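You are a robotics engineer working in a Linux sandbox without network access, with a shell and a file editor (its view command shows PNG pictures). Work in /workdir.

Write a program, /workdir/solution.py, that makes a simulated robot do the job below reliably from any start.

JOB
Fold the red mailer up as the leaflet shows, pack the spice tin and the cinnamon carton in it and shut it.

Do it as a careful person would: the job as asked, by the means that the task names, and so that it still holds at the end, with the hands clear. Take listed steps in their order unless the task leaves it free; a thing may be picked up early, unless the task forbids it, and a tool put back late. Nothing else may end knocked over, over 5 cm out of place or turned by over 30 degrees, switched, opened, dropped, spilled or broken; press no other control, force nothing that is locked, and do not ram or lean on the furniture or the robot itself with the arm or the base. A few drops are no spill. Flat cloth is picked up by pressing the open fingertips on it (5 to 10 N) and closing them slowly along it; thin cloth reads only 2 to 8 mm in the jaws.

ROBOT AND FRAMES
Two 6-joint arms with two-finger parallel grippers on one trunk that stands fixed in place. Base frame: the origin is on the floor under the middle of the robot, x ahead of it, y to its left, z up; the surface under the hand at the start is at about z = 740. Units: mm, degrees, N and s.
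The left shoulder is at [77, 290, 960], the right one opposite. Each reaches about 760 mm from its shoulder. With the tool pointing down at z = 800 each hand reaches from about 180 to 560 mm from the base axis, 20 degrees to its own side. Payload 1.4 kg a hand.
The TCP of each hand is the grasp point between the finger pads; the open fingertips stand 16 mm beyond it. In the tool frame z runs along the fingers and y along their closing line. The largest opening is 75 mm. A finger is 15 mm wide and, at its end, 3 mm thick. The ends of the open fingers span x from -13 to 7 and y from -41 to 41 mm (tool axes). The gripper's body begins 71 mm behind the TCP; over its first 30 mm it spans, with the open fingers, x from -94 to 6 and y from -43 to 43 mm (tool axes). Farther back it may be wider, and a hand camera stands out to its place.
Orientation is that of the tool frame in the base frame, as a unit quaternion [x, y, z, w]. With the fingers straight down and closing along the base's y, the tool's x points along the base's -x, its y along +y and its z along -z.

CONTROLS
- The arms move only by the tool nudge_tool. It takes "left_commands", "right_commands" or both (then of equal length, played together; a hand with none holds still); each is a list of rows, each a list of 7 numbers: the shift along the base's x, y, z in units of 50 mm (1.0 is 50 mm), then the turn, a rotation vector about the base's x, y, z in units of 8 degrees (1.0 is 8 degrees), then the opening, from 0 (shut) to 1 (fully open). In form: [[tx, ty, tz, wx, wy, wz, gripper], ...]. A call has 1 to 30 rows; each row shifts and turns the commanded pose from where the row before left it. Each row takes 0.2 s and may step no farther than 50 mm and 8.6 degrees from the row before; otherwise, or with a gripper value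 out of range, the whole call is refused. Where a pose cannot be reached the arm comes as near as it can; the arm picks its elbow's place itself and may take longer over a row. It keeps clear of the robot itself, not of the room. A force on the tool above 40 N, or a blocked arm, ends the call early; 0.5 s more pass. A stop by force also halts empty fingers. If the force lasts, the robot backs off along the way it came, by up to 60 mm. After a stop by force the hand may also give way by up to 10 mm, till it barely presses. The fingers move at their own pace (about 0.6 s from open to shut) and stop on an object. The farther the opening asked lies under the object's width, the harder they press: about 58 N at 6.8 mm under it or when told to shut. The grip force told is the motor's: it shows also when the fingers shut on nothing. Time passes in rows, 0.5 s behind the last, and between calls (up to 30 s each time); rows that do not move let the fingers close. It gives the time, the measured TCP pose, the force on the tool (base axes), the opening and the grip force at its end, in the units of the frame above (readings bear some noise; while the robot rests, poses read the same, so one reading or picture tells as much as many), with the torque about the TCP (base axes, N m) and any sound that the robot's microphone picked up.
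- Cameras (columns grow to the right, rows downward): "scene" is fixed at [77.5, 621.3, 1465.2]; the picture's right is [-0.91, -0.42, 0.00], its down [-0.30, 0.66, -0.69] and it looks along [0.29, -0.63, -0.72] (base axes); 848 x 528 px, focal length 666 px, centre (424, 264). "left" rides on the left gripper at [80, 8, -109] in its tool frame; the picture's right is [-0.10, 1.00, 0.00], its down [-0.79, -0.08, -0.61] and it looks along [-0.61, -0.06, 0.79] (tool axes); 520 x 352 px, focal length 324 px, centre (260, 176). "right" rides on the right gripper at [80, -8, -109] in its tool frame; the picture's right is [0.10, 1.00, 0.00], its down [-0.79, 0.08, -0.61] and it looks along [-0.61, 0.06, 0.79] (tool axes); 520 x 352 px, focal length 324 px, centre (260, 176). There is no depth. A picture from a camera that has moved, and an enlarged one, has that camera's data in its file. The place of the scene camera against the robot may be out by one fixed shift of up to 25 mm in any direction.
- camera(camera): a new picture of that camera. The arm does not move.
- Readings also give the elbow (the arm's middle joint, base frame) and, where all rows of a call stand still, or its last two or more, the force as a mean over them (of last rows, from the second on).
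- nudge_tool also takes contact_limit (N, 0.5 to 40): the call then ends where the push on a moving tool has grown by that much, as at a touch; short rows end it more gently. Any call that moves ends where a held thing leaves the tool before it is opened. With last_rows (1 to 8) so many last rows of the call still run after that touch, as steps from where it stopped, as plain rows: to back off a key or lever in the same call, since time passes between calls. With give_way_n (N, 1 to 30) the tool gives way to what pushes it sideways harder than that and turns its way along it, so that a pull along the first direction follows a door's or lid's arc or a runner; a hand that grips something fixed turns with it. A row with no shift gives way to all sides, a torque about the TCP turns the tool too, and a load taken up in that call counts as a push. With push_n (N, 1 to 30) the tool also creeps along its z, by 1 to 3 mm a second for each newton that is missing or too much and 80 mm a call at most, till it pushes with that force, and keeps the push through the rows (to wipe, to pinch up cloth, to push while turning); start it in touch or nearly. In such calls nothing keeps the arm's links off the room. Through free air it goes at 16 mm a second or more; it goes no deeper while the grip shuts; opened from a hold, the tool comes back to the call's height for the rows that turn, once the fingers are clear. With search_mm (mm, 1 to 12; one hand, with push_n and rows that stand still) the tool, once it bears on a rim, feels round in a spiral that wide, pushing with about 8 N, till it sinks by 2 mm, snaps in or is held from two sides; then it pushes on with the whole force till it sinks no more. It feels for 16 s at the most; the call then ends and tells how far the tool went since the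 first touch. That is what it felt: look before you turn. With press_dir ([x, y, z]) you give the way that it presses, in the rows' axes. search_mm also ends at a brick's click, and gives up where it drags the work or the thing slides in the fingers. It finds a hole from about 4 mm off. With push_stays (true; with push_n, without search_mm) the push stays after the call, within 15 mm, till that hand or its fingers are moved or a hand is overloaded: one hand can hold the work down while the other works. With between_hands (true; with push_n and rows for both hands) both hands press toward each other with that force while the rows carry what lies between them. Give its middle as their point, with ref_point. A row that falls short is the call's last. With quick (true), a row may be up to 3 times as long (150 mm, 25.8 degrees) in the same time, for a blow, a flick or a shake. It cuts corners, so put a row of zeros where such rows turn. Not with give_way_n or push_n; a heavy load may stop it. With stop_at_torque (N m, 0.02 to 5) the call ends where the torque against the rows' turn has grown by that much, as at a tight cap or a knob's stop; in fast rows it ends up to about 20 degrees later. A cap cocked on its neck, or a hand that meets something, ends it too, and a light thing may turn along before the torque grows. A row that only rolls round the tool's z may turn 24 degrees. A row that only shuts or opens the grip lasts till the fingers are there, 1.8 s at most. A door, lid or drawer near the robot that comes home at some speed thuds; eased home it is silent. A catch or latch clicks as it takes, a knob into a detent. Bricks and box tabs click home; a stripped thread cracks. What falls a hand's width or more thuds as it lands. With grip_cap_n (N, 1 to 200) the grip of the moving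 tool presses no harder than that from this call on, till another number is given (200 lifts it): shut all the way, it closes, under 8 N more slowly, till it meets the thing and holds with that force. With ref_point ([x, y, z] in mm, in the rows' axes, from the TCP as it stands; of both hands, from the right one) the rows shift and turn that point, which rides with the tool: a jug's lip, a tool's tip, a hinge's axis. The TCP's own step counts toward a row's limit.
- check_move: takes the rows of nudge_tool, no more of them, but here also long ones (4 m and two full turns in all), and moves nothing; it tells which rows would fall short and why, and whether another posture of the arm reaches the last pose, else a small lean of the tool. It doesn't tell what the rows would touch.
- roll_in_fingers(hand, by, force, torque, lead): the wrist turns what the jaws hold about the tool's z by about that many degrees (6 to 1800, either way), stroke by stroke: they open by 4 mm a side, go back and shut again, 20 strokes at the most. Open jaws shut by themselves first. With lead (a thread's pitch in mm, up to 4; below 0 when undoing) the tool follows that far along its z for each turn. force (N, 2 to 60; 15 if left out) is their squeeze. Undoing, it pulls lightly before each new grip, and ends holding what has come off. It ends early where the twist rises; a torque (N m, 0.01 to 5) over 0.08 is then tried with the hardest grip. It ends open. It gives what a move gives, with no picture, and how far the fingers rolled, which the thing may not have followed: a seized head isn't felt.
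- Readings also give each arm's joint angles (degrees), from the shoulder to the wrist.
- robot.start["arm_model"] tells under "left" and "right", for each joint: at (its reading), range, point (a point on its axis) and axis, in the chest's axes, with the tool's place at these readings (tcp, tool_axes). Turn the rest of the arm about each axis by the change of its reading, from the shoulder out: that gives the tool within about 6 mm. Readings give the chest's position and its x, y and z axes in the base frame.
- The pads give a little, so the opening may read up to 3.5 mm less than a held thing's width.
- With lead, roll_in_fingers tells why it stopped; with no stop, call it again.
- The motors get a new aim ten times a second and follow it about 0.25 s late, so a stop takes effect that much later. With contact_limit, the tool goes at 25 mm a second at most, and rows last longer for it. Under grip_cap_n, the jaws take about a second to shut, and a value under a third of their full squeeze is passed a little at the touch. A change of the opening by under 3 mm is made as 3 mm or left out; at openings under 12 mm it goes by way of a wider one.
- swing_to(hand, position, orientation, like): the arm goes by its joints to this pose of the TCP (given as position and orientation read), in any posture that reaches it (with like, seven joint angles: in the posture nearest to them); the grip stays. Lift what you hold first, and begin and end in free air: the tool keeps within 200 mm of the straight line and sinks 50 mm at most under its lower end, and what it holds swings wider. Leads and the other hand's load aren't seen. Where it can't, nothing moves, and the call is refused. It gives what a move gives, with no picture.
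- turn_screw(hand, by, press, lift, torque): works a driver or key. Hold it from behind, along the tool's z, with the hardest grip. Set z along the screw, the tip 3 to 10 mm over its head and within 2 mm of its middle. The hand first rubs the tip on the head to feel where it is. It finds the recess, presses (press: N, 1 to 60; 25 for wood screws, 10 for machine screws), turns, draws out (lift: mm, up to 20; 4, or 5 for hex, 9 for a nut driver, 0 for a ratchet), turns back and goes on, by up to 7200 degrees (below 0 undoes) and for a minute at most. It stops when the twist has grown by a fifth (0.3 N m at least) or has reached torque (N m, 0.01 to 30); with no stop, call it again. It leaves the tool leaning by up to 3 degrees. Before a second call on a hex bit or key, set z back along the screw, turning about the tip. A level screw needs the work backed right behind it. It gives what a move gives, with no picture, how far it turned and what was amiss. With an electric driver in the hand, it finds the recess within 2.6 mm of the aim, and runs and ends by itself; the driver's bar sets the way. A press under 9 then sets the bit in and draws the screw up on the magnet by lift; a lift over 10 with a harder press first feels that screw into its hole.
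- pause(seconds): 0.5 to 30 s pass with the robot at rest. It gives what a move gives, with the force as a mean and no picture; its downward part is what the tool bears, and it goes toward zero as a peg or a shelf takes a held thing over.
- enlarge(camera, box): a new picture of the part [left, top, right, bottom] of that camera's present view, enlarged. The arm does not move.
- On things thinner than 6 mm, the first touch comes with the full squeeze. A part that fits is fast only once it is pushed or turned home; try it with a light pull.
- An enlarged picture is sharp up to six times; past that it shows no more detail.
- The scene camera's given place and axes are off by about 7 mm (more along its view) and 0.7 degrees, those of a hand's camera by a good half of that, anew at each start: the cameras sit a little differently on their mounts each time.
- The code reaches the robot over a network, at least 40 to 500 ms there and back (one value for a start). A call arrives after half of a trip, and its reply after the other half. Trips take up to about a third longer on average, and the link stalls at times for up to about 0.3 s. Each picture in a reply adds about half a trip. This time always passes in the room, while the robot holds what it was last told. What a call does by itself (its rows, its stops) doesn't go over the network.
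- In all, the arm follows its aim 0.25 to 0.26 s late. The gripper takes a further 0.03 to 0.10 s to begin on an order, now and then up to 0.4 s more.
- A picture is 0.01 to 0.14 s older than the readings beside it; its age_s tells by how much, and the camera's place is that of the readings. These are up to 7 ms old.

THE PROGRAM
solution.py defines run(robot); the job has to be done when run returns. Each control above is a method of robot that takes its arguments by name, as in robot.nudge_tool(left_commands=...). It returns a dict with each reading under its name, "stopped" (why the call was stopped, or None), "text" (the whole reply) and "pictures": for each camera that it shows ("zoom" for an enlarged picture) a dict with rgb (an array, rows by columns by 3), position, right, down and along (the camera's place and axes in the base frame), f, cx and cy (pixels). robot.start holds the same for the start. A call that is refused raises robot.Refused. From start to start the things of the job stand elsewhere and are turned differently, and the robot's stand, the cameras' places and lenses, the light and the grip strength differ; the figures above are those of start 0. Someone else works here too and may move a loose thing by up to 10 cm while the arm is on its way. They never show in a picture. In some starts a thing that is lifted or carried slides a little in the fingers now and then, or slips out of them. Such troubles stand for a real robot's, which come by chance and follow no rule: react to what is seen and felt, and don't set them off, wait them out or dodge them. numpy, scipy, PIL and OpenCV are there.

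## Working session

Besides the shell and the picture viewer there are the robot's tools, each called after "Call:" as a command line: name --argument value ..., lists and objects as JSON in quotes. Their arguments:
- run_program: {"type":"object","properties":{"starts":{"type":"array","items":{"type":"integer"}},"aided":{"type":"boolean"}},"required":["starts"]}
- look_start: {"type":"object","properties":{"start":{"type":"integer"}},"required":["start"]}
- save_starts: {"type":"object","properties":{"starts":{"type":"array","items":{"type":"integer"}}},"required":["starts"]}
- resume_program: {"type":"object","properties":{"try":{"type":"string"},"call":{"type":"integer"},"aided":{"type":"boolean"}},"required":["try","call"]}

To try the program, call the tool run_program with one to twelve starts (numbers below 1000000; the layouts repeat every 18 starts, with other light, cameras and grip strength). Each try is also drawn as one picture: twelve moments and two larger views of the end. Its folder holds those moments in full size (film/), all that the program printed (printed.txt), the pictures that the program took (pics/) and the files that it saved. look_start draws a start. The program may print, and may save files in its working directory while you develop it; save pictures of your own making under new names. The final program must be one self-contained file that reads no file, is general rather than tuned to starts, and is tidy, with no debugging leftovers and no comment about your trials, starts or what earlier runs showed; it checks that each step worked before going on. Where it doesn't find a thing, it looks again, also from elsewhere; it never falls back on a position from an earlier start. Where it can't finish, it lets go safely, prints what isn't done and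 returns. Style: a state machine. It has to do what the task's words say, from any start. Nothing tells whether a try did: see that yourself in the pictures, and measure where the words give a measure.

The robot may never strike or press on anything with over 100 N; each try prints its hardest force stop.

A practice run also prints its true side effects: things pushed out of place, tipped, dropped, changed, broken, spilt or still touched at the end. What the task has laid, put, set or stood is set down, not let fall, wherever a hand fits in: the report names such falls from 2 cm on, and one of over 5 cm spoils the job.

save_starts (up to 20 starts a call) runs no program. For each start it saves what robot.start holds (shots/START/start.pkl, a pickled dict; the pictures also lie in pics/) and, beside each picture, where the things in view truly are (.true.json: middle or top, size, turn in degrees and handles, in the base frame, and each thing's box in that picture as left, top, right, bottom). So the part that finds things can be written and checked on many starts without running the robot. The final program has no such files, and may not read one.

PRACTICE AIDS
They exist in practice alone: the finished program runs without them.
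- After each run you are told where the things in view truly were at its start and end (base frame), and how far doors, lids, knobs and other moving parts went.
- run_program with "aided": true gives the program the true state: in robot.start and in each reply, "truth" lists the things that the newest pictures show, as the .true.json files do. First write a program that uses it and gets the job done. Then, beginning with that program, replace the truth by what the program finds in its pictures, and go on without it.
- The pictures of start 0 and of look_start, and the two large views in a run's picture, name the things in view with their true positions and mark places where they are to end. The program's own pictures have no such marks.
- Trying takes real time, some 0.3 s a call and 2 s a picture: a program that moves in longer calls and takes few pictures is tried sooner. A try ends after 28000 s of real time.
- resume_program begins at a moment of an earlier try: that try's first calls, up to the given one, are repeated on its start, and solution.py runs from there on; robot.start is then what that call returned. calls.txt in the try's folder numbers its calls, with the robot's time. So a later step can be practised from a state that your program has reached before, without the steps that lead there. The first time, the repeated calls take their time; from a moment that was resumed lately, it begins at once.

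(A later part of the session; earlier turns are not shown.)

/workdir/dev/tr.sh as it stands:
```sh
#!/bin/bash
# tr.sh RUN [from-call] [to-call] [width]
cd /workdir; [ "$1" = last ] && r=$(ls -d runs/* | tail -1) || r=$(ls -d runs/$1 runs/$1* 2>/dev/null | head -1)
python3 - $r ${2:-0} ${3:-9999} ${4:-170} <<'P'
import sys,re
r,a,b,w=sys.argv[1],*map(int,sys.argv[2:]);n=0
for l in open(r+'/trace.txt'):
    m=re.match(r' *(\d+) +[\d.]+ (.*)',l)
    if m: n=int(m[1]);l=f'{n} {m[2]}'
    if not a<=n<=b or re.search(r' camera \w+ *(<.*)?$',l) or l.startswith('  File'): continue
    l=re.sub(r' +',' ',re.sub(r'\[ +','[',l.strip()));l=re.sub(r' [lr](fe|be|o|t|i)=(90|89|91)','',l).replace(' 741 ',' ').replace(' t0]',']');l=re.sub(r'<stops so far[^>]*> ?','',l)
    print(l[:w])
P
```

```bash
cd /workdir && dev/tr.sh 094_start129 203 234 200; echo; dev/tr.sh 094_start140 280 300 200
```

```text
203 seat_wall r:[10 -93 65] lag[-2 -1 2] F[2 1 18] w0 [395 10 2] FW=87
204 seat_wall r:[8 -94 127] lag[0 0 1] F[1 1 -1] w0 [395 10 743 2 t2] FW=89
205 release_front l:[-60 59 106] lag[0 -1 0] F[0 2 -2] w40 [394 10 2]
206 take_lookouts l:[-2 214 160] lag[2 1 0] F[-6 2 -2] w0 r:[1 -215 158] lag[-1 0 2] F[0 -1 -1] w0 [394 10 2]
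fit l96 [393.3 3.6 1.7] f=90 b=90 lw=2
fit r92 [392.7 3.6 1.5] f=90 b=90 lw=2
--- pack_tin @208
209 close_look l:[129 211 103] lag[2 1 -2] F[-5 1 0] w75 [394 10 2]
sight spice left [563.6 241.7 55.8] mis 1.3 err [3.6 -2.3]
211 put_in r:[-1 -214 159] lag[1 -1 1] F[-4 -1 -2] w75 [394 10 2]
fit r121 [393.8 3.4 0.7] f=90 b=90 lw=2
213 put_in r:[-3 -333 157] lag[3 -2 3] F[5 1 1] w75 [394 10 2] BW=89
214 take l:[199 224 62] lag[-26 12 -51] F[-1 3 14] w75 [395 11 760 2 t13] LLW=-3 lid=-1
!!! Could not pack the spice tin: a finger came down on the spice tin
--- pack_tin @214
215 let_go l:[201 223 64] lag[-2 2 -2] F[-1 1 0] w75 [397 7 5] LLW=2
216 let_go l:[175 209 175] lag[2 0 2] F[-8 3 -2] w75 [397 7 5]
217 let_go r:[-8 -333 153] lag[4 0 3] F[3 1 1] w75 [397 7 5]
218 let_go r:[-6 -336 245] lag[2 -2 2] F[-2 0 -2] w75 [397 7 5]
219 overview l:[-55 137 219] lag[1 1 0] F[3 -2 1] w75 r:[-60 -143 216] lag[2 0 3] F[-5 -4 -3] w75 [397 7 5]
fit r160 [398.2 1. 4.7] f=90 b=90 lw=2
fit l166 [398.6 1.5 4.6] f=90 b=90 lw=2
fit s119 [398.7 1.1 4.6] f=90 b=90 lw=2
223 take_lookouts l:[-2 214 159] lag[2 1 1] F[4 -2 0] w0 r:[-3 -214 155] lag[3 -1 5] F[2 1 1] w0 [397 7 5]
trued right [-2.6 0.8 -3.8] [-0.1 0.2 -0.1]
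fit l98 [396.1 -0.1 4.8] f=90 b=90 lw=2
fit r91 [395.5 0.3 4.6] f=90 b=90 lw=2
--- pack_tin @225
226 close_look l:[139 169 102] lag[2 0 -2] F[-8 4 -1] w75 [451 12 800 3 t84] lid=2 TF=1
sight spice left [562.8 240.5 55.6] mis 1.3 err [2.8 -3.5]
228 put_in r:[0 -216 159] lag[0 1 1] F[1 2 -1] w75 [451 12 800 3 t84]
fit r0 [395.5 0.3 4.6] f=90 b=90 lw=2
fit r0 [453.5 58.3 6.6] f=90 b=90 lw=2
!!! Could not pack the spice tin: the mailer is not where it should be
--- pack_tin @229
230 let_go l:[138 168 103] lag[1 1 0] F[-3 1 -1] w75 [451 12 800 3 t84]
231 let_go l:[131 162 152] lag[3 1 5] F[0 0 -2] w75 [451 12 800 3 t84]
232 let_go r:[0 -216 159] lag[0 0 0] F[2 1 -1] w75 [451 12 800 3 t84]
233 let_go r:[3 -221 252] lag[-3 1 -3] F[-3 0 -1] w75 [451 12 800 3 t84]
234 overview l:[-49 144 219] lag[3 0 0] F[2 -2 0] w75 r:[-67 -137 220] lag[-1 2 -1] F[5 2 2] w75 [451 12 800 3 t84]

280 take_lookouts l:[1 214 160] lag[-1 1 0] F[1 -1 1] w75 r:[2 -214 162] lag[-2 -1 -2] F[0 0 1] w75 [418 -3 1]
281 hold_front r:[-55 -52 35] lag[-4 -6 -9] F[-1 0 5] w2 [424 16 2] carton[458 6 753 92 0]in[34 -11 13] lid=1 tin[409 22 753 -88 0]in[-15 7 13]
282 hold_front r:[-56 -53 34] lag[-3 -5 -8] F[1 1 11] w2 [424 16 2]
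283 hold_front r:[-40 -52 35] lag[-19 -6 -9] F[4 1 4] w2 [420 14 744 0 t2] carton[454 4 756 90 2]in[34 -10 16] tin[405 21 755 -90 2]in[-15 7 15]
284 hold_front r:[-44 -54 32] lag[-15 -4 -6] F[2 0 18] w2 [420 14 744 0 t3] carton[454 3 758 90 3]in[34 -11 18]
285 release_front r:[-57 -57 108] lag[-2 -1 -2] F[0 1 -1] w40 [417 12 1] carton[452 1 753 90 0]in[35 -12 13] tin[402 19 753 -90 0]in[-15 7 13]
286 take_lookouts l:[-1 215 158] lag[1 0 2] F[3 0 1] w0 r:[2 -214 162] lag[-2 -1 -2] F[0 0 0] w0 [417 12 1]
fit l95 [408.5 13. 0.2] f=90 b=90 l=2 t=46 rw=3
fit r96 [408.6 12.2 0.4] f=90 b=90 l=2 t=47 rw=3
289 take_lookouts l:[0 215 160] lag[0 0 0] F[-3 0 -1] w75 r:[2 -216 162] lag[-2 1 -2] F[-3 -1 -2] w75 [417 12 1]
290 hold_front l:[-33 33 59] lag[-26 25 -33] F[-3 2 14] w0 [441 -69 -4] carton[475 -84 753 85 0]in[35 -13 13] LIW=88 tin[427 -60 753 -95 0]in[-15 8 13]
!!! Could not fold the lid's right wing: the front wall is not in the jaws
--- right_wing @290
291 let_go l:[-33 31 61] lag[0 2 -2] F[-4 2 1] w14 [443 -71 -4] LWT=91
292 let_go l:[-35 75 203] lag[-3 -2 3] F[0 -1 -3] w14 [443 -71 -4]
293 let_go r:[3 -216 165] lag[-1 0 -3] F[-4 -1 -1] w75 [443 -71 -4]
294 let_go r:[3 -218 250] lag[-1 0 -2] F[-4 -1 -2] w75 [443 -71 -4]
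295 overview l:[-68 127 218] lag[-2 1 1] F[-3 3 -3] w75 r:[-71 -151 219] lag[-1 0 0] F[7 1 1] w75 [443 -71 -4]
fit r152 [435. -71. -4.5] f=90 b=90 l=2 t=46 rw=3
fit l97 [434.7 -69. -4.5] f=90 b=90 l=2 t=46 rw=3
fit s201 [434.9 -68.7 -4.5] f=90 b=90 l=2 t=46 rw=3
--- right_wing @298
299 take_lookouts l:[2 214 161] lag[-2 1 -1] F[1 0 -1] w75 r:[1 -215 162] lag[-1 0 -2] F[0 0 1] w75 [443 -71 -4]
300 hold_front r:[-54 -54 33] lag[-5 -4 -7] F[-2 -2 4] w2 [452 -71 -3] carton[485 -85 753 86 0]in[34 -12 13] tin[436 -61 753 -94 0]in[-17 9 13] TF=66
```

```bash
cd /workdir; wc -l src/*.py; cat src/e_job.py
```

```text
  190 src/a_geometry.py
  303 src/b_vision.py
   66 src/b_wares.py
  185 src/c_motion.py
  475 src/d_hands.py
  730 src/e_job.py
 1949 total


# ---------------------------------------------------------------- the job

STEPS = {
    "survey": "find the mailer",
    "clear_way": "clear the way to the bench",
    "lay_blank": "lay the blank within reach",
    "prise_wing": "prise the blank off the table",
    "raise_back": "raise the back wall",
    "centre": "bring the mailer to the bench",
    "bend_back": "bend the back wall upright",
    "crease_back": "crease the back wall",
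    "lean_back": "ease the lid back",
    "raise_front": "raise the front wall",
    "right_ears": "fold the right ears in",
    "left_ears": "fold the left ears in",
    "left_wall": "lock the left wall",
    "right_wall": "lock the right wall",
    "pack_tin": "pack the spice tin",
    "pack_carton": "pack the cinnamon carton",
    "pack_tight": "leave a gap for the tuck flap",
    "fold_tuck": "fold the tuck flap",
    "right_wing": "fold the lid's right wing",
    "left_wing": "fold the lid's left wing",
    "lower_lid": "lower the lid",
    "tuck_in": "tuck the flap in",
    "press_lid": "press the lid shut",
}
MOST_VISITS, MOST_SNAGS = 12, 24


class Job(Hands):
    """The state machine. A state does one of the STEPS and checks it; it gives the next state where that is out of turn."""

    def __init__(self, robot):
        super().__init__(robot)
        self.state, self.visits, self.slides, self.snags = "survey", Counter(), Counter(), 0
        self.worker, self.near_edge, self.far_edge = "left", None, None
        self.creased = self.snagged = False

    @property
    def bench(self):
        """Where the mailer is first drawn to, far enough out for its flat front wall to lie on the table."""
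        return vec(np.clip(self.near_edge + 130, 400, 415), 0, 0)

    # ------------------------------------------------------------ making room

    def survey(self):
        for view in self.overview():
            self.belief.sight_fingertips(view)
        self.belief.expect_place((380, 0, 0), 40, 10)
        self.find_mailer()
        self.calibrate()
        xs = np.hstack([solid[0, :, 0] for solid in folded_slabs(self.belief.box, {})])
        self.near_edge, self.far_edge = xs.min(), xs.max()

    def blank_place(self):
        """Where the flat blank is to lie: moved no more than it has to be, and hardly beyond the edges of where it lay."""
        place = self.belief.place
        if handiness(place) > 0:
            return place
        options = [vec(x, place[1] + shift, place[2] * share) for x in np.arange(self.far_edge - 280, self.near_edge + 34, -15)
                   for shift in (0, -30, 30, -60, 60) for share in (1, 0.75, 0.5, 0.25, 0)]
        return easiest(sorted(options, key=lambda option: np.linalg.norm((option - place) * (1, 1.6, 2))), handiness, 7)

    def sweep(self):
        """The ground that the blank and the fingers pass over on the way to the bench: rectangles by pose, middle and half size."""
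        blank_place, body, flaps = self.blank_place(), ((-6, 0), (118, 150)), ((0, 0), (60, 233))
        lid, fingers = ((185, 0), (40, 123)), ((0, 0), (60, 258))
        stages = ((np.linspace(self.belief.place, blank_place, 4), (body, flaps, lid)),
                  (np.linspace(blank_place, self.bench, 5), (body, flaps)), ((self.bench, BENCH), (body, fingers)))
        return [(laid(stop), *part) for stops, parts in stages for stop in stops for part in parts]

    def parking(self, ware, hand, place, lean, sweep):
        """The nearest free place on the table where this hand can set a pack down and take it up again."""
        others = [seen for name, seen in self.last_seen.items() if name != ware.name]

        def ease(spot):
            v = apply(inv(self.belief.box), ware.solid(spot)[0])[:, 1]
            free = min(ware.clearance(spot, sweep) - 35, abs(v).min() - 205, *[np.hypot(*(spot - other)[:2]) - 120 for other in others])
            return min(free, room(hand, laid(spot) @ grasp(lean)), room(hand, laid(spot, 45) @ grasp(lean))) if free > 0 else free

        spots = [vec(x, SIGN[hand] * y, heading)
                 for x in np.arange(max(self.near_edge + 60, 260), max(place[0], 520) + 1, 20)
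                 for y in np.arange(max(abs(place[1]), 400), 240, -20)
                 for heading in (place[2], place[2] - 30, place[2] + 30, place[2] - 60, place[2] + 60)]
        return easiest(sorted(spots, key=lambda spot: np.linalg.norm(spot - place)), ease)

    def clear_way(self):
        """Moves the tin and the carton aside where they lie in the way of the folding."""
        sweep = self.sweep()
        for ware in WARES:
            place, hand = self.find(ware)
            if ware.clearance(place, sweep) < 25:
                place, hand = self.fetch(ware)
                place, lean, _ = self.grip_for(hand, place)
                spot = self.parking(ware, hand, place, lean, sweep)
                self.take(hand, ware, laid(place) @ grasp(lean))
                self.carry(self.rig.path(hand).to(laid(spot, 16) @ grasp(lean), step=20))
                self.set_down(laid(spot) @ grasp(lean), 20)
                require(ware.clearance(self.find(ware)[0], sweep) > 10, f"the {ware.name} is still in the way")
            self.rig.run(self.stand_by(hand))

    def hover(self):
        self.rig.run(*[self.swing(hand, self.at(hand, tip_at((-10, 130, 150), self.unturned(hand) @ edge_hand(15)))) for hand in HANDS])

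    def drag(self, goal):
        """Both hands press on small flat panels, far apart, and drag the mailer. It trails, so they go a little farther."""
        rig, spots, paths = self.rig, {}, []
        for hand in HANDS:
            points = [(190, 112), (0, 131)] if SIGN[hand] * self.belief.place[2] > 0 and self.angle("back") < 5 else [(0, 131)]
            options = [standing(*point, self.unturned(hand) @ edge_hand(14, forward)) for point in points for forward in (0, 15, -12)]
            spots[hand] = easiest(options, lambda T: self.room(hand, T, raised(T, 70)))
        self.hover()
        rig.run(*[self.press(hand, spots[hand], 11) for hand in HANDS])
        for hand in HANDS:
            touch = raised(rig.row[hand][0], -rig.lag(hand)[2])
            shift = apply(laid(goal) @ inv(self.belief.box) @ touch, TIP) - apply(touch, TIP)
            paths.append(rig.path(hand).to(touch, push=down(7.5)))
            for share in np.linspace(0, 1, 22):
                paths[-1].to(pose(share * (shift + 14 * unit(shift))) @ touch, push=down(7.5) + 3.5 * unit(shift))
        rig.run(*[path.stay(0.6) for path in paths])
        rig.run(*[self.rise(hand, 90) for hand in HANDS])
        self.belief.expect_place(goal, 30, 10)

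    def lay_blank(self):
        if handiness(self.belief.place) > 0 or self.visits["lay_blank"] > 4:
            return None
        self.drag(self.blank_place())
        self.find_mailer()
        return "lay_blank"

    # ------------------------------------------------------------ the back wall

    def prise_wing(self):
        self.worker, tip_back, _ = wing_reach(self.belief.place)
        self.hover()
        self.prise(self.worker, self.worker + " wing", vec(190, 143.3, 0), Y, -X, tip_back, 40)

    def raise_back(self):
        """The lower open finger slides under the raised wing and swings the lid and the back wall up."""
        rig, hand, holder = self.rig, self.worker, OTHER[self.worker]
        fan = next((f for f in (0, 10, 20, 30, 40) if self.room(hand, tip_at((195, 100, 32), flat_hand(54, 0, f))) > 12), 48)

        def scoop(angle, v, z=0):
            rotation = rot(Y, -0.35 * angle) @ flat_hand(54, 0, fan * (1 - angle / 130))
            return tip_at((HALF_DEPTH + 133 * cos(angle), v, z + 133 * sin(angle)), rotation, finger(rotation, -Z))

        rig.run(self.go(hand, scoop(0, 156, 70), scoop(0, 156, 15), grip=OPEN),
                self.press(holder, standing(-25, 55, self.unturned(holder) @ edge_hand(28)), 14))
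        rig.run(self.go(hand, scoop(0, 154, 3), step=5).to(self.at(hand, scoop(0, 130, 3)), self.at(hand, scoop(0, 102, 6)), step=8))
        rig.run(self.go(hand, scoop(8, 96), scoop(18, 90), scoop(30, 85), step=12))
        rig.run(self.go(hand, *[scoop(angle, 85) for angle in (45, 60, 72, 84, 94)], step=30).stay(1.5))
        rig.run(self.go(hand, *[scoop(angle, 85) for angle in (76, 56, 36)], scoop(36, 170)))
        rig.run(self.rise(holder, 60), self.go(hand, tip_at((90, 190, 150), flat_hand(40, 20))))
        self.look_over(shift=12, back=(45, 0, 72), lid=(5, -8, 32), **{hand + " wing": (20, 0, 60)})
        return None if self.angle("back") > 28 else "lay_blank"

    def centre(self):
        """Draws the mailer to where both hands can work on it."""
        if self.is_at(self.bench, 14, 4) or (self.visits["centre"] > 2 and self.is_at(self.bench, 24, 7)):
            return "raise_front" if self.creased else None
        self.drag(self.bench)
        self.look_over(shift=30, back=(self.angle("back"), 24, 92))
        return "centre"

    def behind_lid(self, angle, v=58, radius=None, lean=54):
        """The pose with a fingertip behind the lid, or the back wall, that stands at this angle."""
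        radius = radius or np.interp(angle, (30, 70, 100, 135), (110, 125, 125, 90))
        swing = np.interp(angle, (self.angle("back") - 18, 135), (15, 0))
        options = [tip_at((HALF_DEPTH + radius * cos(angle), v, radius * sin(angle)), flat_hand(lean, swing + more)) for more in range(0, 21, 4)]
        return self.at(self.worker, easiest(options, lambda T: self.room(self.worker, T), 8))

    def swing_lid(self, pinning, last):
        """While the other hand plays the path that pins the blank, a fingertip swings the lid and the back wall to this angle."""
        rig, hand, first = self.rig, self.worker, self.angle("back") - 18
        rig.run(self.go(hand, tip_at((50, 190, 140), flat_hand(30, 15)), grip=SHUT).to(self.behind_lid(first, 175)), pinning)
        path = rig.path(hand)
        for angle in np.linspace(first, last, 7):
            newtons = np.interp(angle, (20, 60, 135), (1, 3.5, 6))
            path.to(self.behind_lid(angle), step=24, push=self.towards(hand, newtons * upright_by(angle) - 1.5 * Y))
        self.braced(path)

    def leave_lid(self, way_out, back):
        hand = self.worker
        self.braced(self.rig.path(hand).to(*way_out, step=20))
        self.rig.run(self.rise(OTHER[hand], 60), self.go(hand, tip_at((60, 210, 130), flat_hand(40, 15))))
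        self.look_over(shift=12, back=(back, 0, 100), lid=(5, -32, 32), **{hand + " wing": (25, 0, 60)},
                       **{side + " back ear": (-8, -40, 8) for side in HANDS})

    def bend_back(self):
        if self.angle("back") < 52:
            self.swing_lid(self.press(OTHER[self.worker], standing(-6, 72, edge_hand(22, 34)), 18), 114)
            self.rig.wait(3)
            self.leave_lid([self.behind_lid(angle, v) for angle, v in ((90, 58), (68, 58), (46, 58), (46, 185))], 60)
        return None if self.angle("back") > 45 else "centre"

    def crease_back(self):
        """Presses the back wall far over the floor: the side walls only roll over its ears once it stays upright by itself."""
        if not self.is_at(self.bench, 25, 8):
            return "centre"
        rig, hand, behind = self.rig, self.worker, self.behind_lid
        self.swing_lid(self.press(OTHER[hand], standing(-8, 188, edge_hand(38)), 22, grip=OPEN), 135)
        self.braced(rig.path(hand).to(behind(133, 72, 52, 56), step=10, push=down(5)).stay(0.4)
                    .to(behind(150, 72, 56, 56), push=self.towards(hand, 24 * vec(-0.15, 0, -1))))
        rig.wait(8)
        self.braced(rig.path(hand).to(behind(140, 72, 53, 56), push=down(6)))
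        self.leave_lid([behind(angle, 78, 50, 62) for angle in (115, 92, 66)] + [behind(62, 185, 56, 62)], 85)
        return None if self.angle("back") > np.interp(self.visits["crease_back"], (3, 6), (86, 78)) else "crease_back"

    def lean_back(self):
        """Straightens the raised wing and eases the lid back, both out of the way of the work on the walls."""
        rig, hand, holder = self.rig, self.worker, OTHER[self.worker]
        self.take_wing(hand, self.press(holder, standing(-20, 188, edge_hand(38)), 14, grip=OPEN))
        leant = tip_at((122, 108, 118), edge_hand(55, 8))
        rig.run(self.go(hand, self.wing_hold(95, -10), step=15).stay(0.6).stay(0.6, grip=OPEN).to(self.at(hand, leant), step=20)
                .stay(0.4).to(self.at(hand, pose(-30 * X) @ leant), step=20))
        self.leave_wing(hand, pose(-30 * X) @ leant)
        rig.run(self.rise(holder, 60))
        self.look_over(back=(72, 56, 100), **{hand + " wing": (0, -24, 40)})
        self.creased = True
        return None if self.angle(hand + " wing") < 14 or self.visits["lean_back"] > 2 else "lean_back"

    # ------------------------------------------------------------ the front wall, the ears and the side walls

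    def scoop_front(self, hand, holder):
        """One open finger slides under the prised front wall and swings it up, while the other hand pins the floor."""
        self.rig.run(self.press(holder, standing(-15, 58, edge_hand(40)), 22))
        self.prise(hand, "front", vec(-124, 60, 0), -X, Y, 20, 28)
        rotation = easiest([edge_hand(25, forward) for forward in (42, 36, 30)],
                           lambda R: self.room(hand, tip_at((-134, 58, 5), R, finger(R, -X))))

        def behind(angle, radius):
            return tip_at((-HALF_DEPTH - radius * cos(angle), 58, radius * sin(angle)), rotation, finger(rotation, -X))

        path = self.go(hand, raised(behind(4, 74), 50), raised(behind(4, 74), 10)).to(self.at(hand, behind(4, 72)), step=5)
        path.to(self.at(hand, behind(5, 56)), step=8)
        for angle in (18, 35, 52, 70, 84, 96):
            path.to(self.at(hand, behind(angle, np.interp(angle, (18, 60), (53, 48)))), step=6,
                    push=self.towards(hand, min(4 + angle / 9, 9) * vec(sin(angle), 0, cos(angle))))
        self.braced(path.stay(1.6))
        self.braced(self.go(hand, behind(70, 50), behind(45, 52), front_hold(70, 28), grip=66, step=12))
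        self.rig.run(self.rise(holder, 90))

    def raise_front(self):
        rig, hand, other = self.rig, "left", "right"
        if self.angle("front") < 40:
            if not self.is_at(self.bench, 28, 9):
                return "centre"
            self.scoop_front(hand, other)
            self.belief.expect_angle("front", 70, 5)
        else:
            rig.run(self.go(hand, self.lookout(hand), raised(front_hold(self.angle("front")), 70), grip=66))
        rig.run(self.go(hand, front_hold(self.angle("front")), push=down(4)).stay(1.0, grip=SHUT))
        require(self.has_card(hand), "the front wall is not in the jaws")
        rig.run(self.go(hand, front_hold(92), front_hold(104), push=down(5)),
                self.go(other, backed(raised(front_hold(86), 70), 60), self.lookout(other)))
< truncated lines 267-463 >
...(depth))), 5)
        self.set_in.add(ware.name)
        rig.run(rig.path(hand).to(holding(0, 110, 30), self.at(hand, self.lookout(hand))))

    def slide(self, hand, start, shift, newtons):
        """Shut fingertips come down at a point in the mailer and move level from there, pressing down with this force."""
        def tip(u, v, z):
            return self.at(hand, tip_at((u, SIGN[hand] * v, z), edge_hand(14, clear_of_lid(u))))

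        rig, end = self.rig, start + (*shift, 0)
        rig.run(rig.path(hand).to(tip(0, SIGN[hand] * 30, 120), tip(*start[:2], 45), grip=SHUT).to(tip(*start), step=8, push=down(newtons))
                .to(tip(*end), step=4, push=down(newtons) + self.belief.box[:3, :2] @ unit(shift) * (0.5 + 0.7 * newtons)).stay(0.4))
        rig.run(rig.path(hand).to(tip(*end[:2], 45), step=12).to(tip(0, SIGN[hand] * 30, 120), self.at(hand, self.lookout(hand))))

    def pack(self, ware, front, back):
        """Sets a pack in, then moves it until it lies between front and back and leaves room for the lid's wings."""
        self.square_up()
        place, hand = self.fetch(ware)
        (least, most), (u, v, heading) = self.extent(ware, place), self.in_mailer(place)
        graspable = u > -8 and abs(heading - 90) < 35
        if not self.is_inside(place) or (graspable and ware.name not in self.set_in):
            self.put_in(hand, ware, place)
            return self.state
        shift = np.maximum((front, -74) - least, 0) - np.maximum(most - (back, 74), 0)
        if (abs(shift) < (3.5, 6)).all() or self.slides[self.state] > 3:
            return None
        self.slides[self.state] += 1
        if shift[0] < 0 and abs(shift[1]) < 6 and most[0] < 36:
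            self.slide(hand, vec(most[0] + 13, v, 12), (shift[0] - 13, 0), 0)
        else:
            self.slide(hand, vec(u, v, CARD + Ware.THICK), shift + 3 * unit(shift), 4)
        return self.state

    def pack_tin(self):
        return self.pack(TIN, -62, 2)

    def pack_carton(self):
        return self.pack(CARTON, 2, 62)

    def pack_tight(self):
        return self.pack(TIN, -43, 30)

    # ------------------------------------------------------------ the lid

    def turning_over(self):
        return tip_at((10, 225, 165), flat_hand(25))

    def fold_tuck(self):
        """One hand pinches the upright lid while a fingertip of the other bends the tuck flap over."""
        rig, hand, holder = self.rig, "right", "left"
        hold, crease = tip_at((HALF_DEPTH, 58, 132), overhand(60)), vec(HALF_DEPTH, 25, HEIGHT + LID + CARD / 2)

        def jaws(tip, opening, forward=0):
            rotation = edge_hand(55, forward)
            return tip_at(tip, rotation, finger(rotation, -X, opening))

        def given():
            return rig.tool(holder) @ inv(self.at(holder, hold))

        self.square_up()
        self.look_at_lid(lid=(0, -20, 20))
        rig.run(self.go(holder, self.turning_over(), backed(hold, 105), grip=50), self.go(hand, jaws(crease + (35, 130, 46), 0), grip=SHUT))
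        rig.run(self.go(holder, hold, step=25).stay(1.0, grip=SHUT))
        require(self.has_card(holder), "the lid is not in the jaws")
        rig.run(self.go(hand, jaws(crease + (35, 0, 46), 0), jaws(crease + (12, 0, 46), 0, 5), step=20))
        angle, radius, newtons = 0, 45, 5
        for _ in range(18):
            goal = min(angle + 20, 102)
            lever = np.interp(goal, (20, 70), (45, 37)) + 1.5 * max(40 - radius, 0)
            tip = crease + lever * upright_by(goal) + 3 * upright_by(goal - 90)
            opening = max(HALF_DEPTH + 8 - tip[0], 0)
            T = self.at(hand, jaws(tip, opening, np.interp(goal, (20, 70), (5, -12))))
            self.braced(rig.path(hand).to(given() @ T, step=8, grip=opening, push=self.towards(hand, newtons * upright_by(goal + 78))))
            u, _, z = apply(inv(given() @ self.belief.box) @ rig.tool(hand), finger(T[:3, :3], -X, rig.width(hand))) - crease
            before, angle, radius = angle, (np.degrees(np.arctan2(-u, z)) + 90) % 360 - 86, np.hypot(u, z)
            newtons = np.clip(newtons + (14 - (angle - before)) / 8, 3, 11)
            if angle > 92 or not 20 < radius < 62:
                break
        free = jaws(crease + (-30, 0, 60), opening, -5)
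        self.braced(rig.path(hand).to(given() @ self.at(hand, free), step=12).to(self.at(hand, backed(free, 110))))
        rig.run(rig.path(holder).stay(0.6, grip=50).to(*[self.at(holder, T) for T in (backed(hold, 105), self.turning_over())]))
        self.look_at_lid(tuck=(50, 0, 100), lid=(0, -20, 20))
        return None if self.angle("tuck") > 30 else "fold_tuck"

    def fold_wing(self, hand):
        """One finger carries the wing round to the lid's front while the other stays behind the lid."""
        rig = self.rig

        def jaws(u, v, opening):
            rotation = overhand(55)
            return tip_at((u, v, 116), rotation, finger(rotation, -X, opening))

        self.square_up()
        self.take_lookouts()
        self.hold_front(OTHER[hand], 90)
        self.inspect([hand], 5, lid=(0, -12, 12))
        start = jaws(HALF_DEPTH + 30, 125, 0)
        path = self.go(hand, self.turning_over(), backed(start, 70), start, grip=SHUT)
        for angle in (0, 25, 50, 75, 100, 125, 145, 160):
            radius = np.interp(angle, (25, 60, 100, 140), (38, 35, 35, 42))
            u, v = vec(HALF_DEPTH, 87) + radius * vec(-sin(angle), cos(angle)) + 4 * vec(cos(angle), sin(angle))
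            u, opening = (u, HALF_DEPTH + np.interp(angle, (0, 50, 100, 145), (8, 18, 18, 8)) - u) if angle < 160 else (48, 14)
            path.to(self.at(hand, jaws(u, v, opening)), step=10, grip=opening,
                    push=self.towards(hand, -4 * sin(min(angle * 2, 90)) * (angle < 140) * vec(cos(angle), sin(angle), 0)))
            if angle in (25, 75, 125, 160):
                rig.run(path, grip_cap_n=25)
                path = rig.path(hand)
        rig.wait(SETTING_TIME)
        free = jaws(HALF_DEPTH + 6 - OPEN, 50, OPEN)
        rig.run(self.go(hand, free, grip=OPEN, step=9).to(*[self.at(hand, T) for T in (backed(free, 120), self.turning_over())]), grip_cap_n=200)
        self.release_front()
        self.look_at_lid(lid=(0, -20, 20), **{hand + " wing": (96, 0, 120)})
        return None if self.angle(hand + " wing") > 80 else hand + "_wing"

    def right_wing(self):
        return self.fold_wing("right")

    def left_wing(self):
        return self.fold_wing("left")

    def lower_lid(self):
        """The fold between lid and tuck flap goes deep into the open jaws, which bear down on it and bend the lid over."""
        rig, hand, first = self.rig, "left", self.angle("lid")

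        def cradle(lid, gap=1, back=0):
            rotation = edge_hand(35, lid)
            return tip_at(on_lid(lid, LID + CARD / 2, 55, CARD / 2 + gap), rotation, finger(rotation, X) * Y + (6, 0, back - 71))

        if first < 10:
            self.square_up()
        rig.run(self.go(hand, raised(cradle(first, 11, 125), 10), cradle(first, 11, 125), grip=OPEN))
        rig.run(self.go(hand, cradle(first, 11, 20), step=15).to(self.at(hand, cradle(first, 3)), step=8, push=down(3)))
        for lid, newtons in ((first, 12), (12, 12), (24, 10), (36, 7), (48, 5)):
            rig.run(self.go(hand, cradle(max(lid, first)), step=8, turn=4, push=down(newtons)))
        rig.run(self.go(hand, cradle(44), push=down(2)).to(self.at(hand, cradle(26, 6, 5)), turn=4).to(self.at(hand, cradle(26, 8, 125)), step=25))
        self.look_at_lid(lid=(22, -8, 64), tuck=(54, 28, 100))
        return None if self.angle("lid") > 10 else "lower_lid"

    def bear_on_lid(self, hand, radius):
        """Presses the lid right down, this far from its hinge, and holds it there while its crease sets."""
        def at(lid):
            return self.at(hand, lid_press(lid, radius))

        rig = self.rig
        rig.run(rig.path(hand).to(at(86), step=2.5, push=down(5)).to(at(90), step=0.8, push=down(12)))
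        rig.wait(SETTING_TIME)
        rig.run(rig.path(hand).to(at(84), at(76), step=3).to(raised(at(70), 60)))

    def straddle(self, lid, tuck):
        """The pose that has one fingertip on the lid and one on the tuck flap, both as far from the fold, and its opening."""
        radius = np.interp(tuck, (85, 115), (39, 33))
        opening = 2 * radius * cos(tuck / 2) + CARD * sin(tuck / 2)
        tip = on_lid(lid, LID, -8, 0) + radius * upright_by(lid + tuck) + CARD / 2 * upright_by(lid + tuck - 90)
        rotations = [edge_hand(35, np.clip(lid + tuck / 2 - 95, least, 42)) for least in (-15, -8, -1, 6)]
        poses = [tip_at(tip, rotation, finger(rotation, -X, opening) + 4 * X) for rotation in rotations]
        return easiest(poses, lambda T: self.room("left", raised(T, 50)), 5), min(opening, OPEN)

    def tuck_in(self):
        """The jaws straddle the fold and squeeze the tuck flap inward, then bring the lid down; a finger backs the box."""
        rig, hand, holder = self.rig, "left", "right"
        backing = [tip_at(point, flat_hand(67)) for point in ((60, 205, 102), (95, 150, 42), (80, 2, 42))]
        rig.run(self.go(holder, self.lookout(holder), *backing, grip=SHUT).to(self.at(holder, pose(-18 * X) @ backing[-1]), step=5),
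                self.go(hand, LID_VIEW, grip=OPEN))
        self.inspect([hand], 12, lid=(self.angle("lid"), -8, 64), tuck=(self.angle("tuck"), 28, 100))
        first, rest, backstop = self.angle("lid"), self.angle("tuck"), rig.tool(holder)[:3, 3]

        def given():
            return pose((rig.tool(holder)[:3, 3] - backstop) * X)

        def follow(lid, tuck, extra):
            T, opening = self.straddle(lid, tuck)
            inward = -min((tuck - rest) / 9, 6.5) * self.towards(hand, upright_by(lid + 5))
            self.braced(rig.path(hand).to(given() @ self.at(hand, T), step=6, turn=4, grip=opening, push=inward + extra))

        def lid_under_finger():
            tool = inv(given() @ self.belief.box) @ rig.tool(hand)
            u, _, z = apply(tool, finger(tool[:3, :3], X, rig.width(hand)) + 4 * X) - on_lid(0, 0, 0)
            return np.degrees(np.arctan2(-u, z))

        start, opening = self.straddle(first, rest)
        rig.run(self.go(hand, raised(start, 50), grip=min(opening + 12, OPEN)).to(self.at(hand, raised(start, 8)), step=12))
        extra, newtons = np.zeros(3), 1
        for stage in np.maximum([(0, 0), (32, 62), (38, 72), (40, 84), (41, 96), (42, 107), (44, 117)], (first, rest)):
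            extra = 0.6 * extra
            for _ in range(4):
                follow(*stage, extra)
                if np.linalg.norm(rig.lag(hand)) < 3.5:
                    break
                extra = np.clip(extra + 0.2 * rig.lag(hand), -4, 4)
        for lid in np.maximum((52, 60, 68), first):
            for _ in range(5):
                follow(lid, 117, extra + down(newtons))
                short = lid - lid_under_finger()
                newtons = np.clip(newtons + short / 3, 0, 11)
                if short < 3:
                    break
        self.belief.expect_place(self.belief.place + given()[:3, 3], 5, 2)
        path = rig.path(hand)
        for lid, forward, opening in ((71, 24, 46), (74, 14, 60), (77, 2, OPEN)):
            path.to(self.at(hand, lid_press(lid, 82, forward, opening)), step=5, turn=4, grip=opening, push=down(5))
        self.braced(path)
        self.bear_on_lid(hand, 82)
        rig.run(self.go(holder, *backing[::-1]))
        self.look_at_lid(lid=(88, 20, 92), tuck=(90, 48, 120))
        return None if self.angle("lid") > 62 else "tuck_in"

    def press_lid(self):
        """Presses the lid down again for as long as it does not stay shut."""
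        hand, first = "left", self.angle("lid")
        if first >= 85.5:
            return None
        self.rig.run(self.go(hand, *[raised(lid_press(min(first, 84), 64), height) for height in (50, 8)], grip=OPEN))
        self.bear_on_lid(hand, 64)
        self.look_at_lid(lid=(90, 20, 92))
        return "press_lid" if self.angle("lid") > 62 else "tuck_in"

    # ------------------------------------------------------------ the machine

    def clear_hands(self):
        """Sets down what is carried and draws both hands away, last the one that holds the mailer."""
        hands = sorted(HANDS, key=lambda side: side == self.holder)
        for action in (self.put_back, *[partial(self.let_go, hand) for hand in hands]):
            try:
                action()
            except (Snag, self.rig.robot.Refused) as snag:
                print("Could not let go as planned:", snag)
        self.holder = self.load = None

    def recover(self):
        """Takes the hands away and measures anew where the mailer is and how far its loose panels are folded."""
        done = list(STEPS).index
        stage, loose = done(self.state), {}
        if done("prise_wing") <= stage <= done("lean_back"):
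            loose.update({"back": (0, 100), "lid": (-32, 32), self.worker + " wing": (-24, 60)})
        if done("raise_front") <= stage <= done("left_wall"):
            loose.update({"front": (0, 96), "back": (12, 96)})
        if self.state in ("left_wall", "right_wall"):
            loose.update({self.state.replace("wall", "outer"): (0, 92)})
        if done("fold_tuck") <= stage:
            loose.update({"lid": (-20, 92), "tuck": (0, 120)})
        self.clear_hands()
        self.find_mailer(**{crease: (self.angle(crease), *span) for crease, span in loose.items()})
        if self.angle("back") < 28 and not self.creased:
            return "clear_way" if stage else "survey"
        if self.is_at(BENCH, 80, 25):
            self.look_over()
        if self.state == "tuck_in" and self.angle("lid") > 62:
            return "press_lid"
        return "centre" if self.state == "raise_back" else self.state

    def step(self):
        """Runs the present state, or first recovers from a snag in it, and gives the next; None when the job is done."""
        later = iter(list(STEPS)[list(STEPS).index(self.state) + 1:])
        try:
            self.visits[self.state] += not self.snagged
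            following = self.recover() if self.snagged else getattr(self, self.state)() or next(later, None)
            self.snagged = False
            return following
        except (Snag, self.rig.robot.Refused) as snag:
            print(f"Could not {STEPS[self.state]}: {snag}")
            self.snagged, self.snags = True, self.snags + 1
            return self.state

    def work(self):
        try:
            while self.state:
                require(self.visits[self.state] < MOST_VISITS and self.snags < MOST_SNAGS, f"too many tries to {STEPS[self.state]}")
                self.state = self.step()
            print("The mailer is folded, packed and shut.")
        except Exception as reason:
            print(f"Stopped: {reason}. Not done:", ", ".join(list(STEPS.values())[list(STEPS).index(self.state):]))
            self.clear_hands()


def run(robot):
    Job(robot).work()
```

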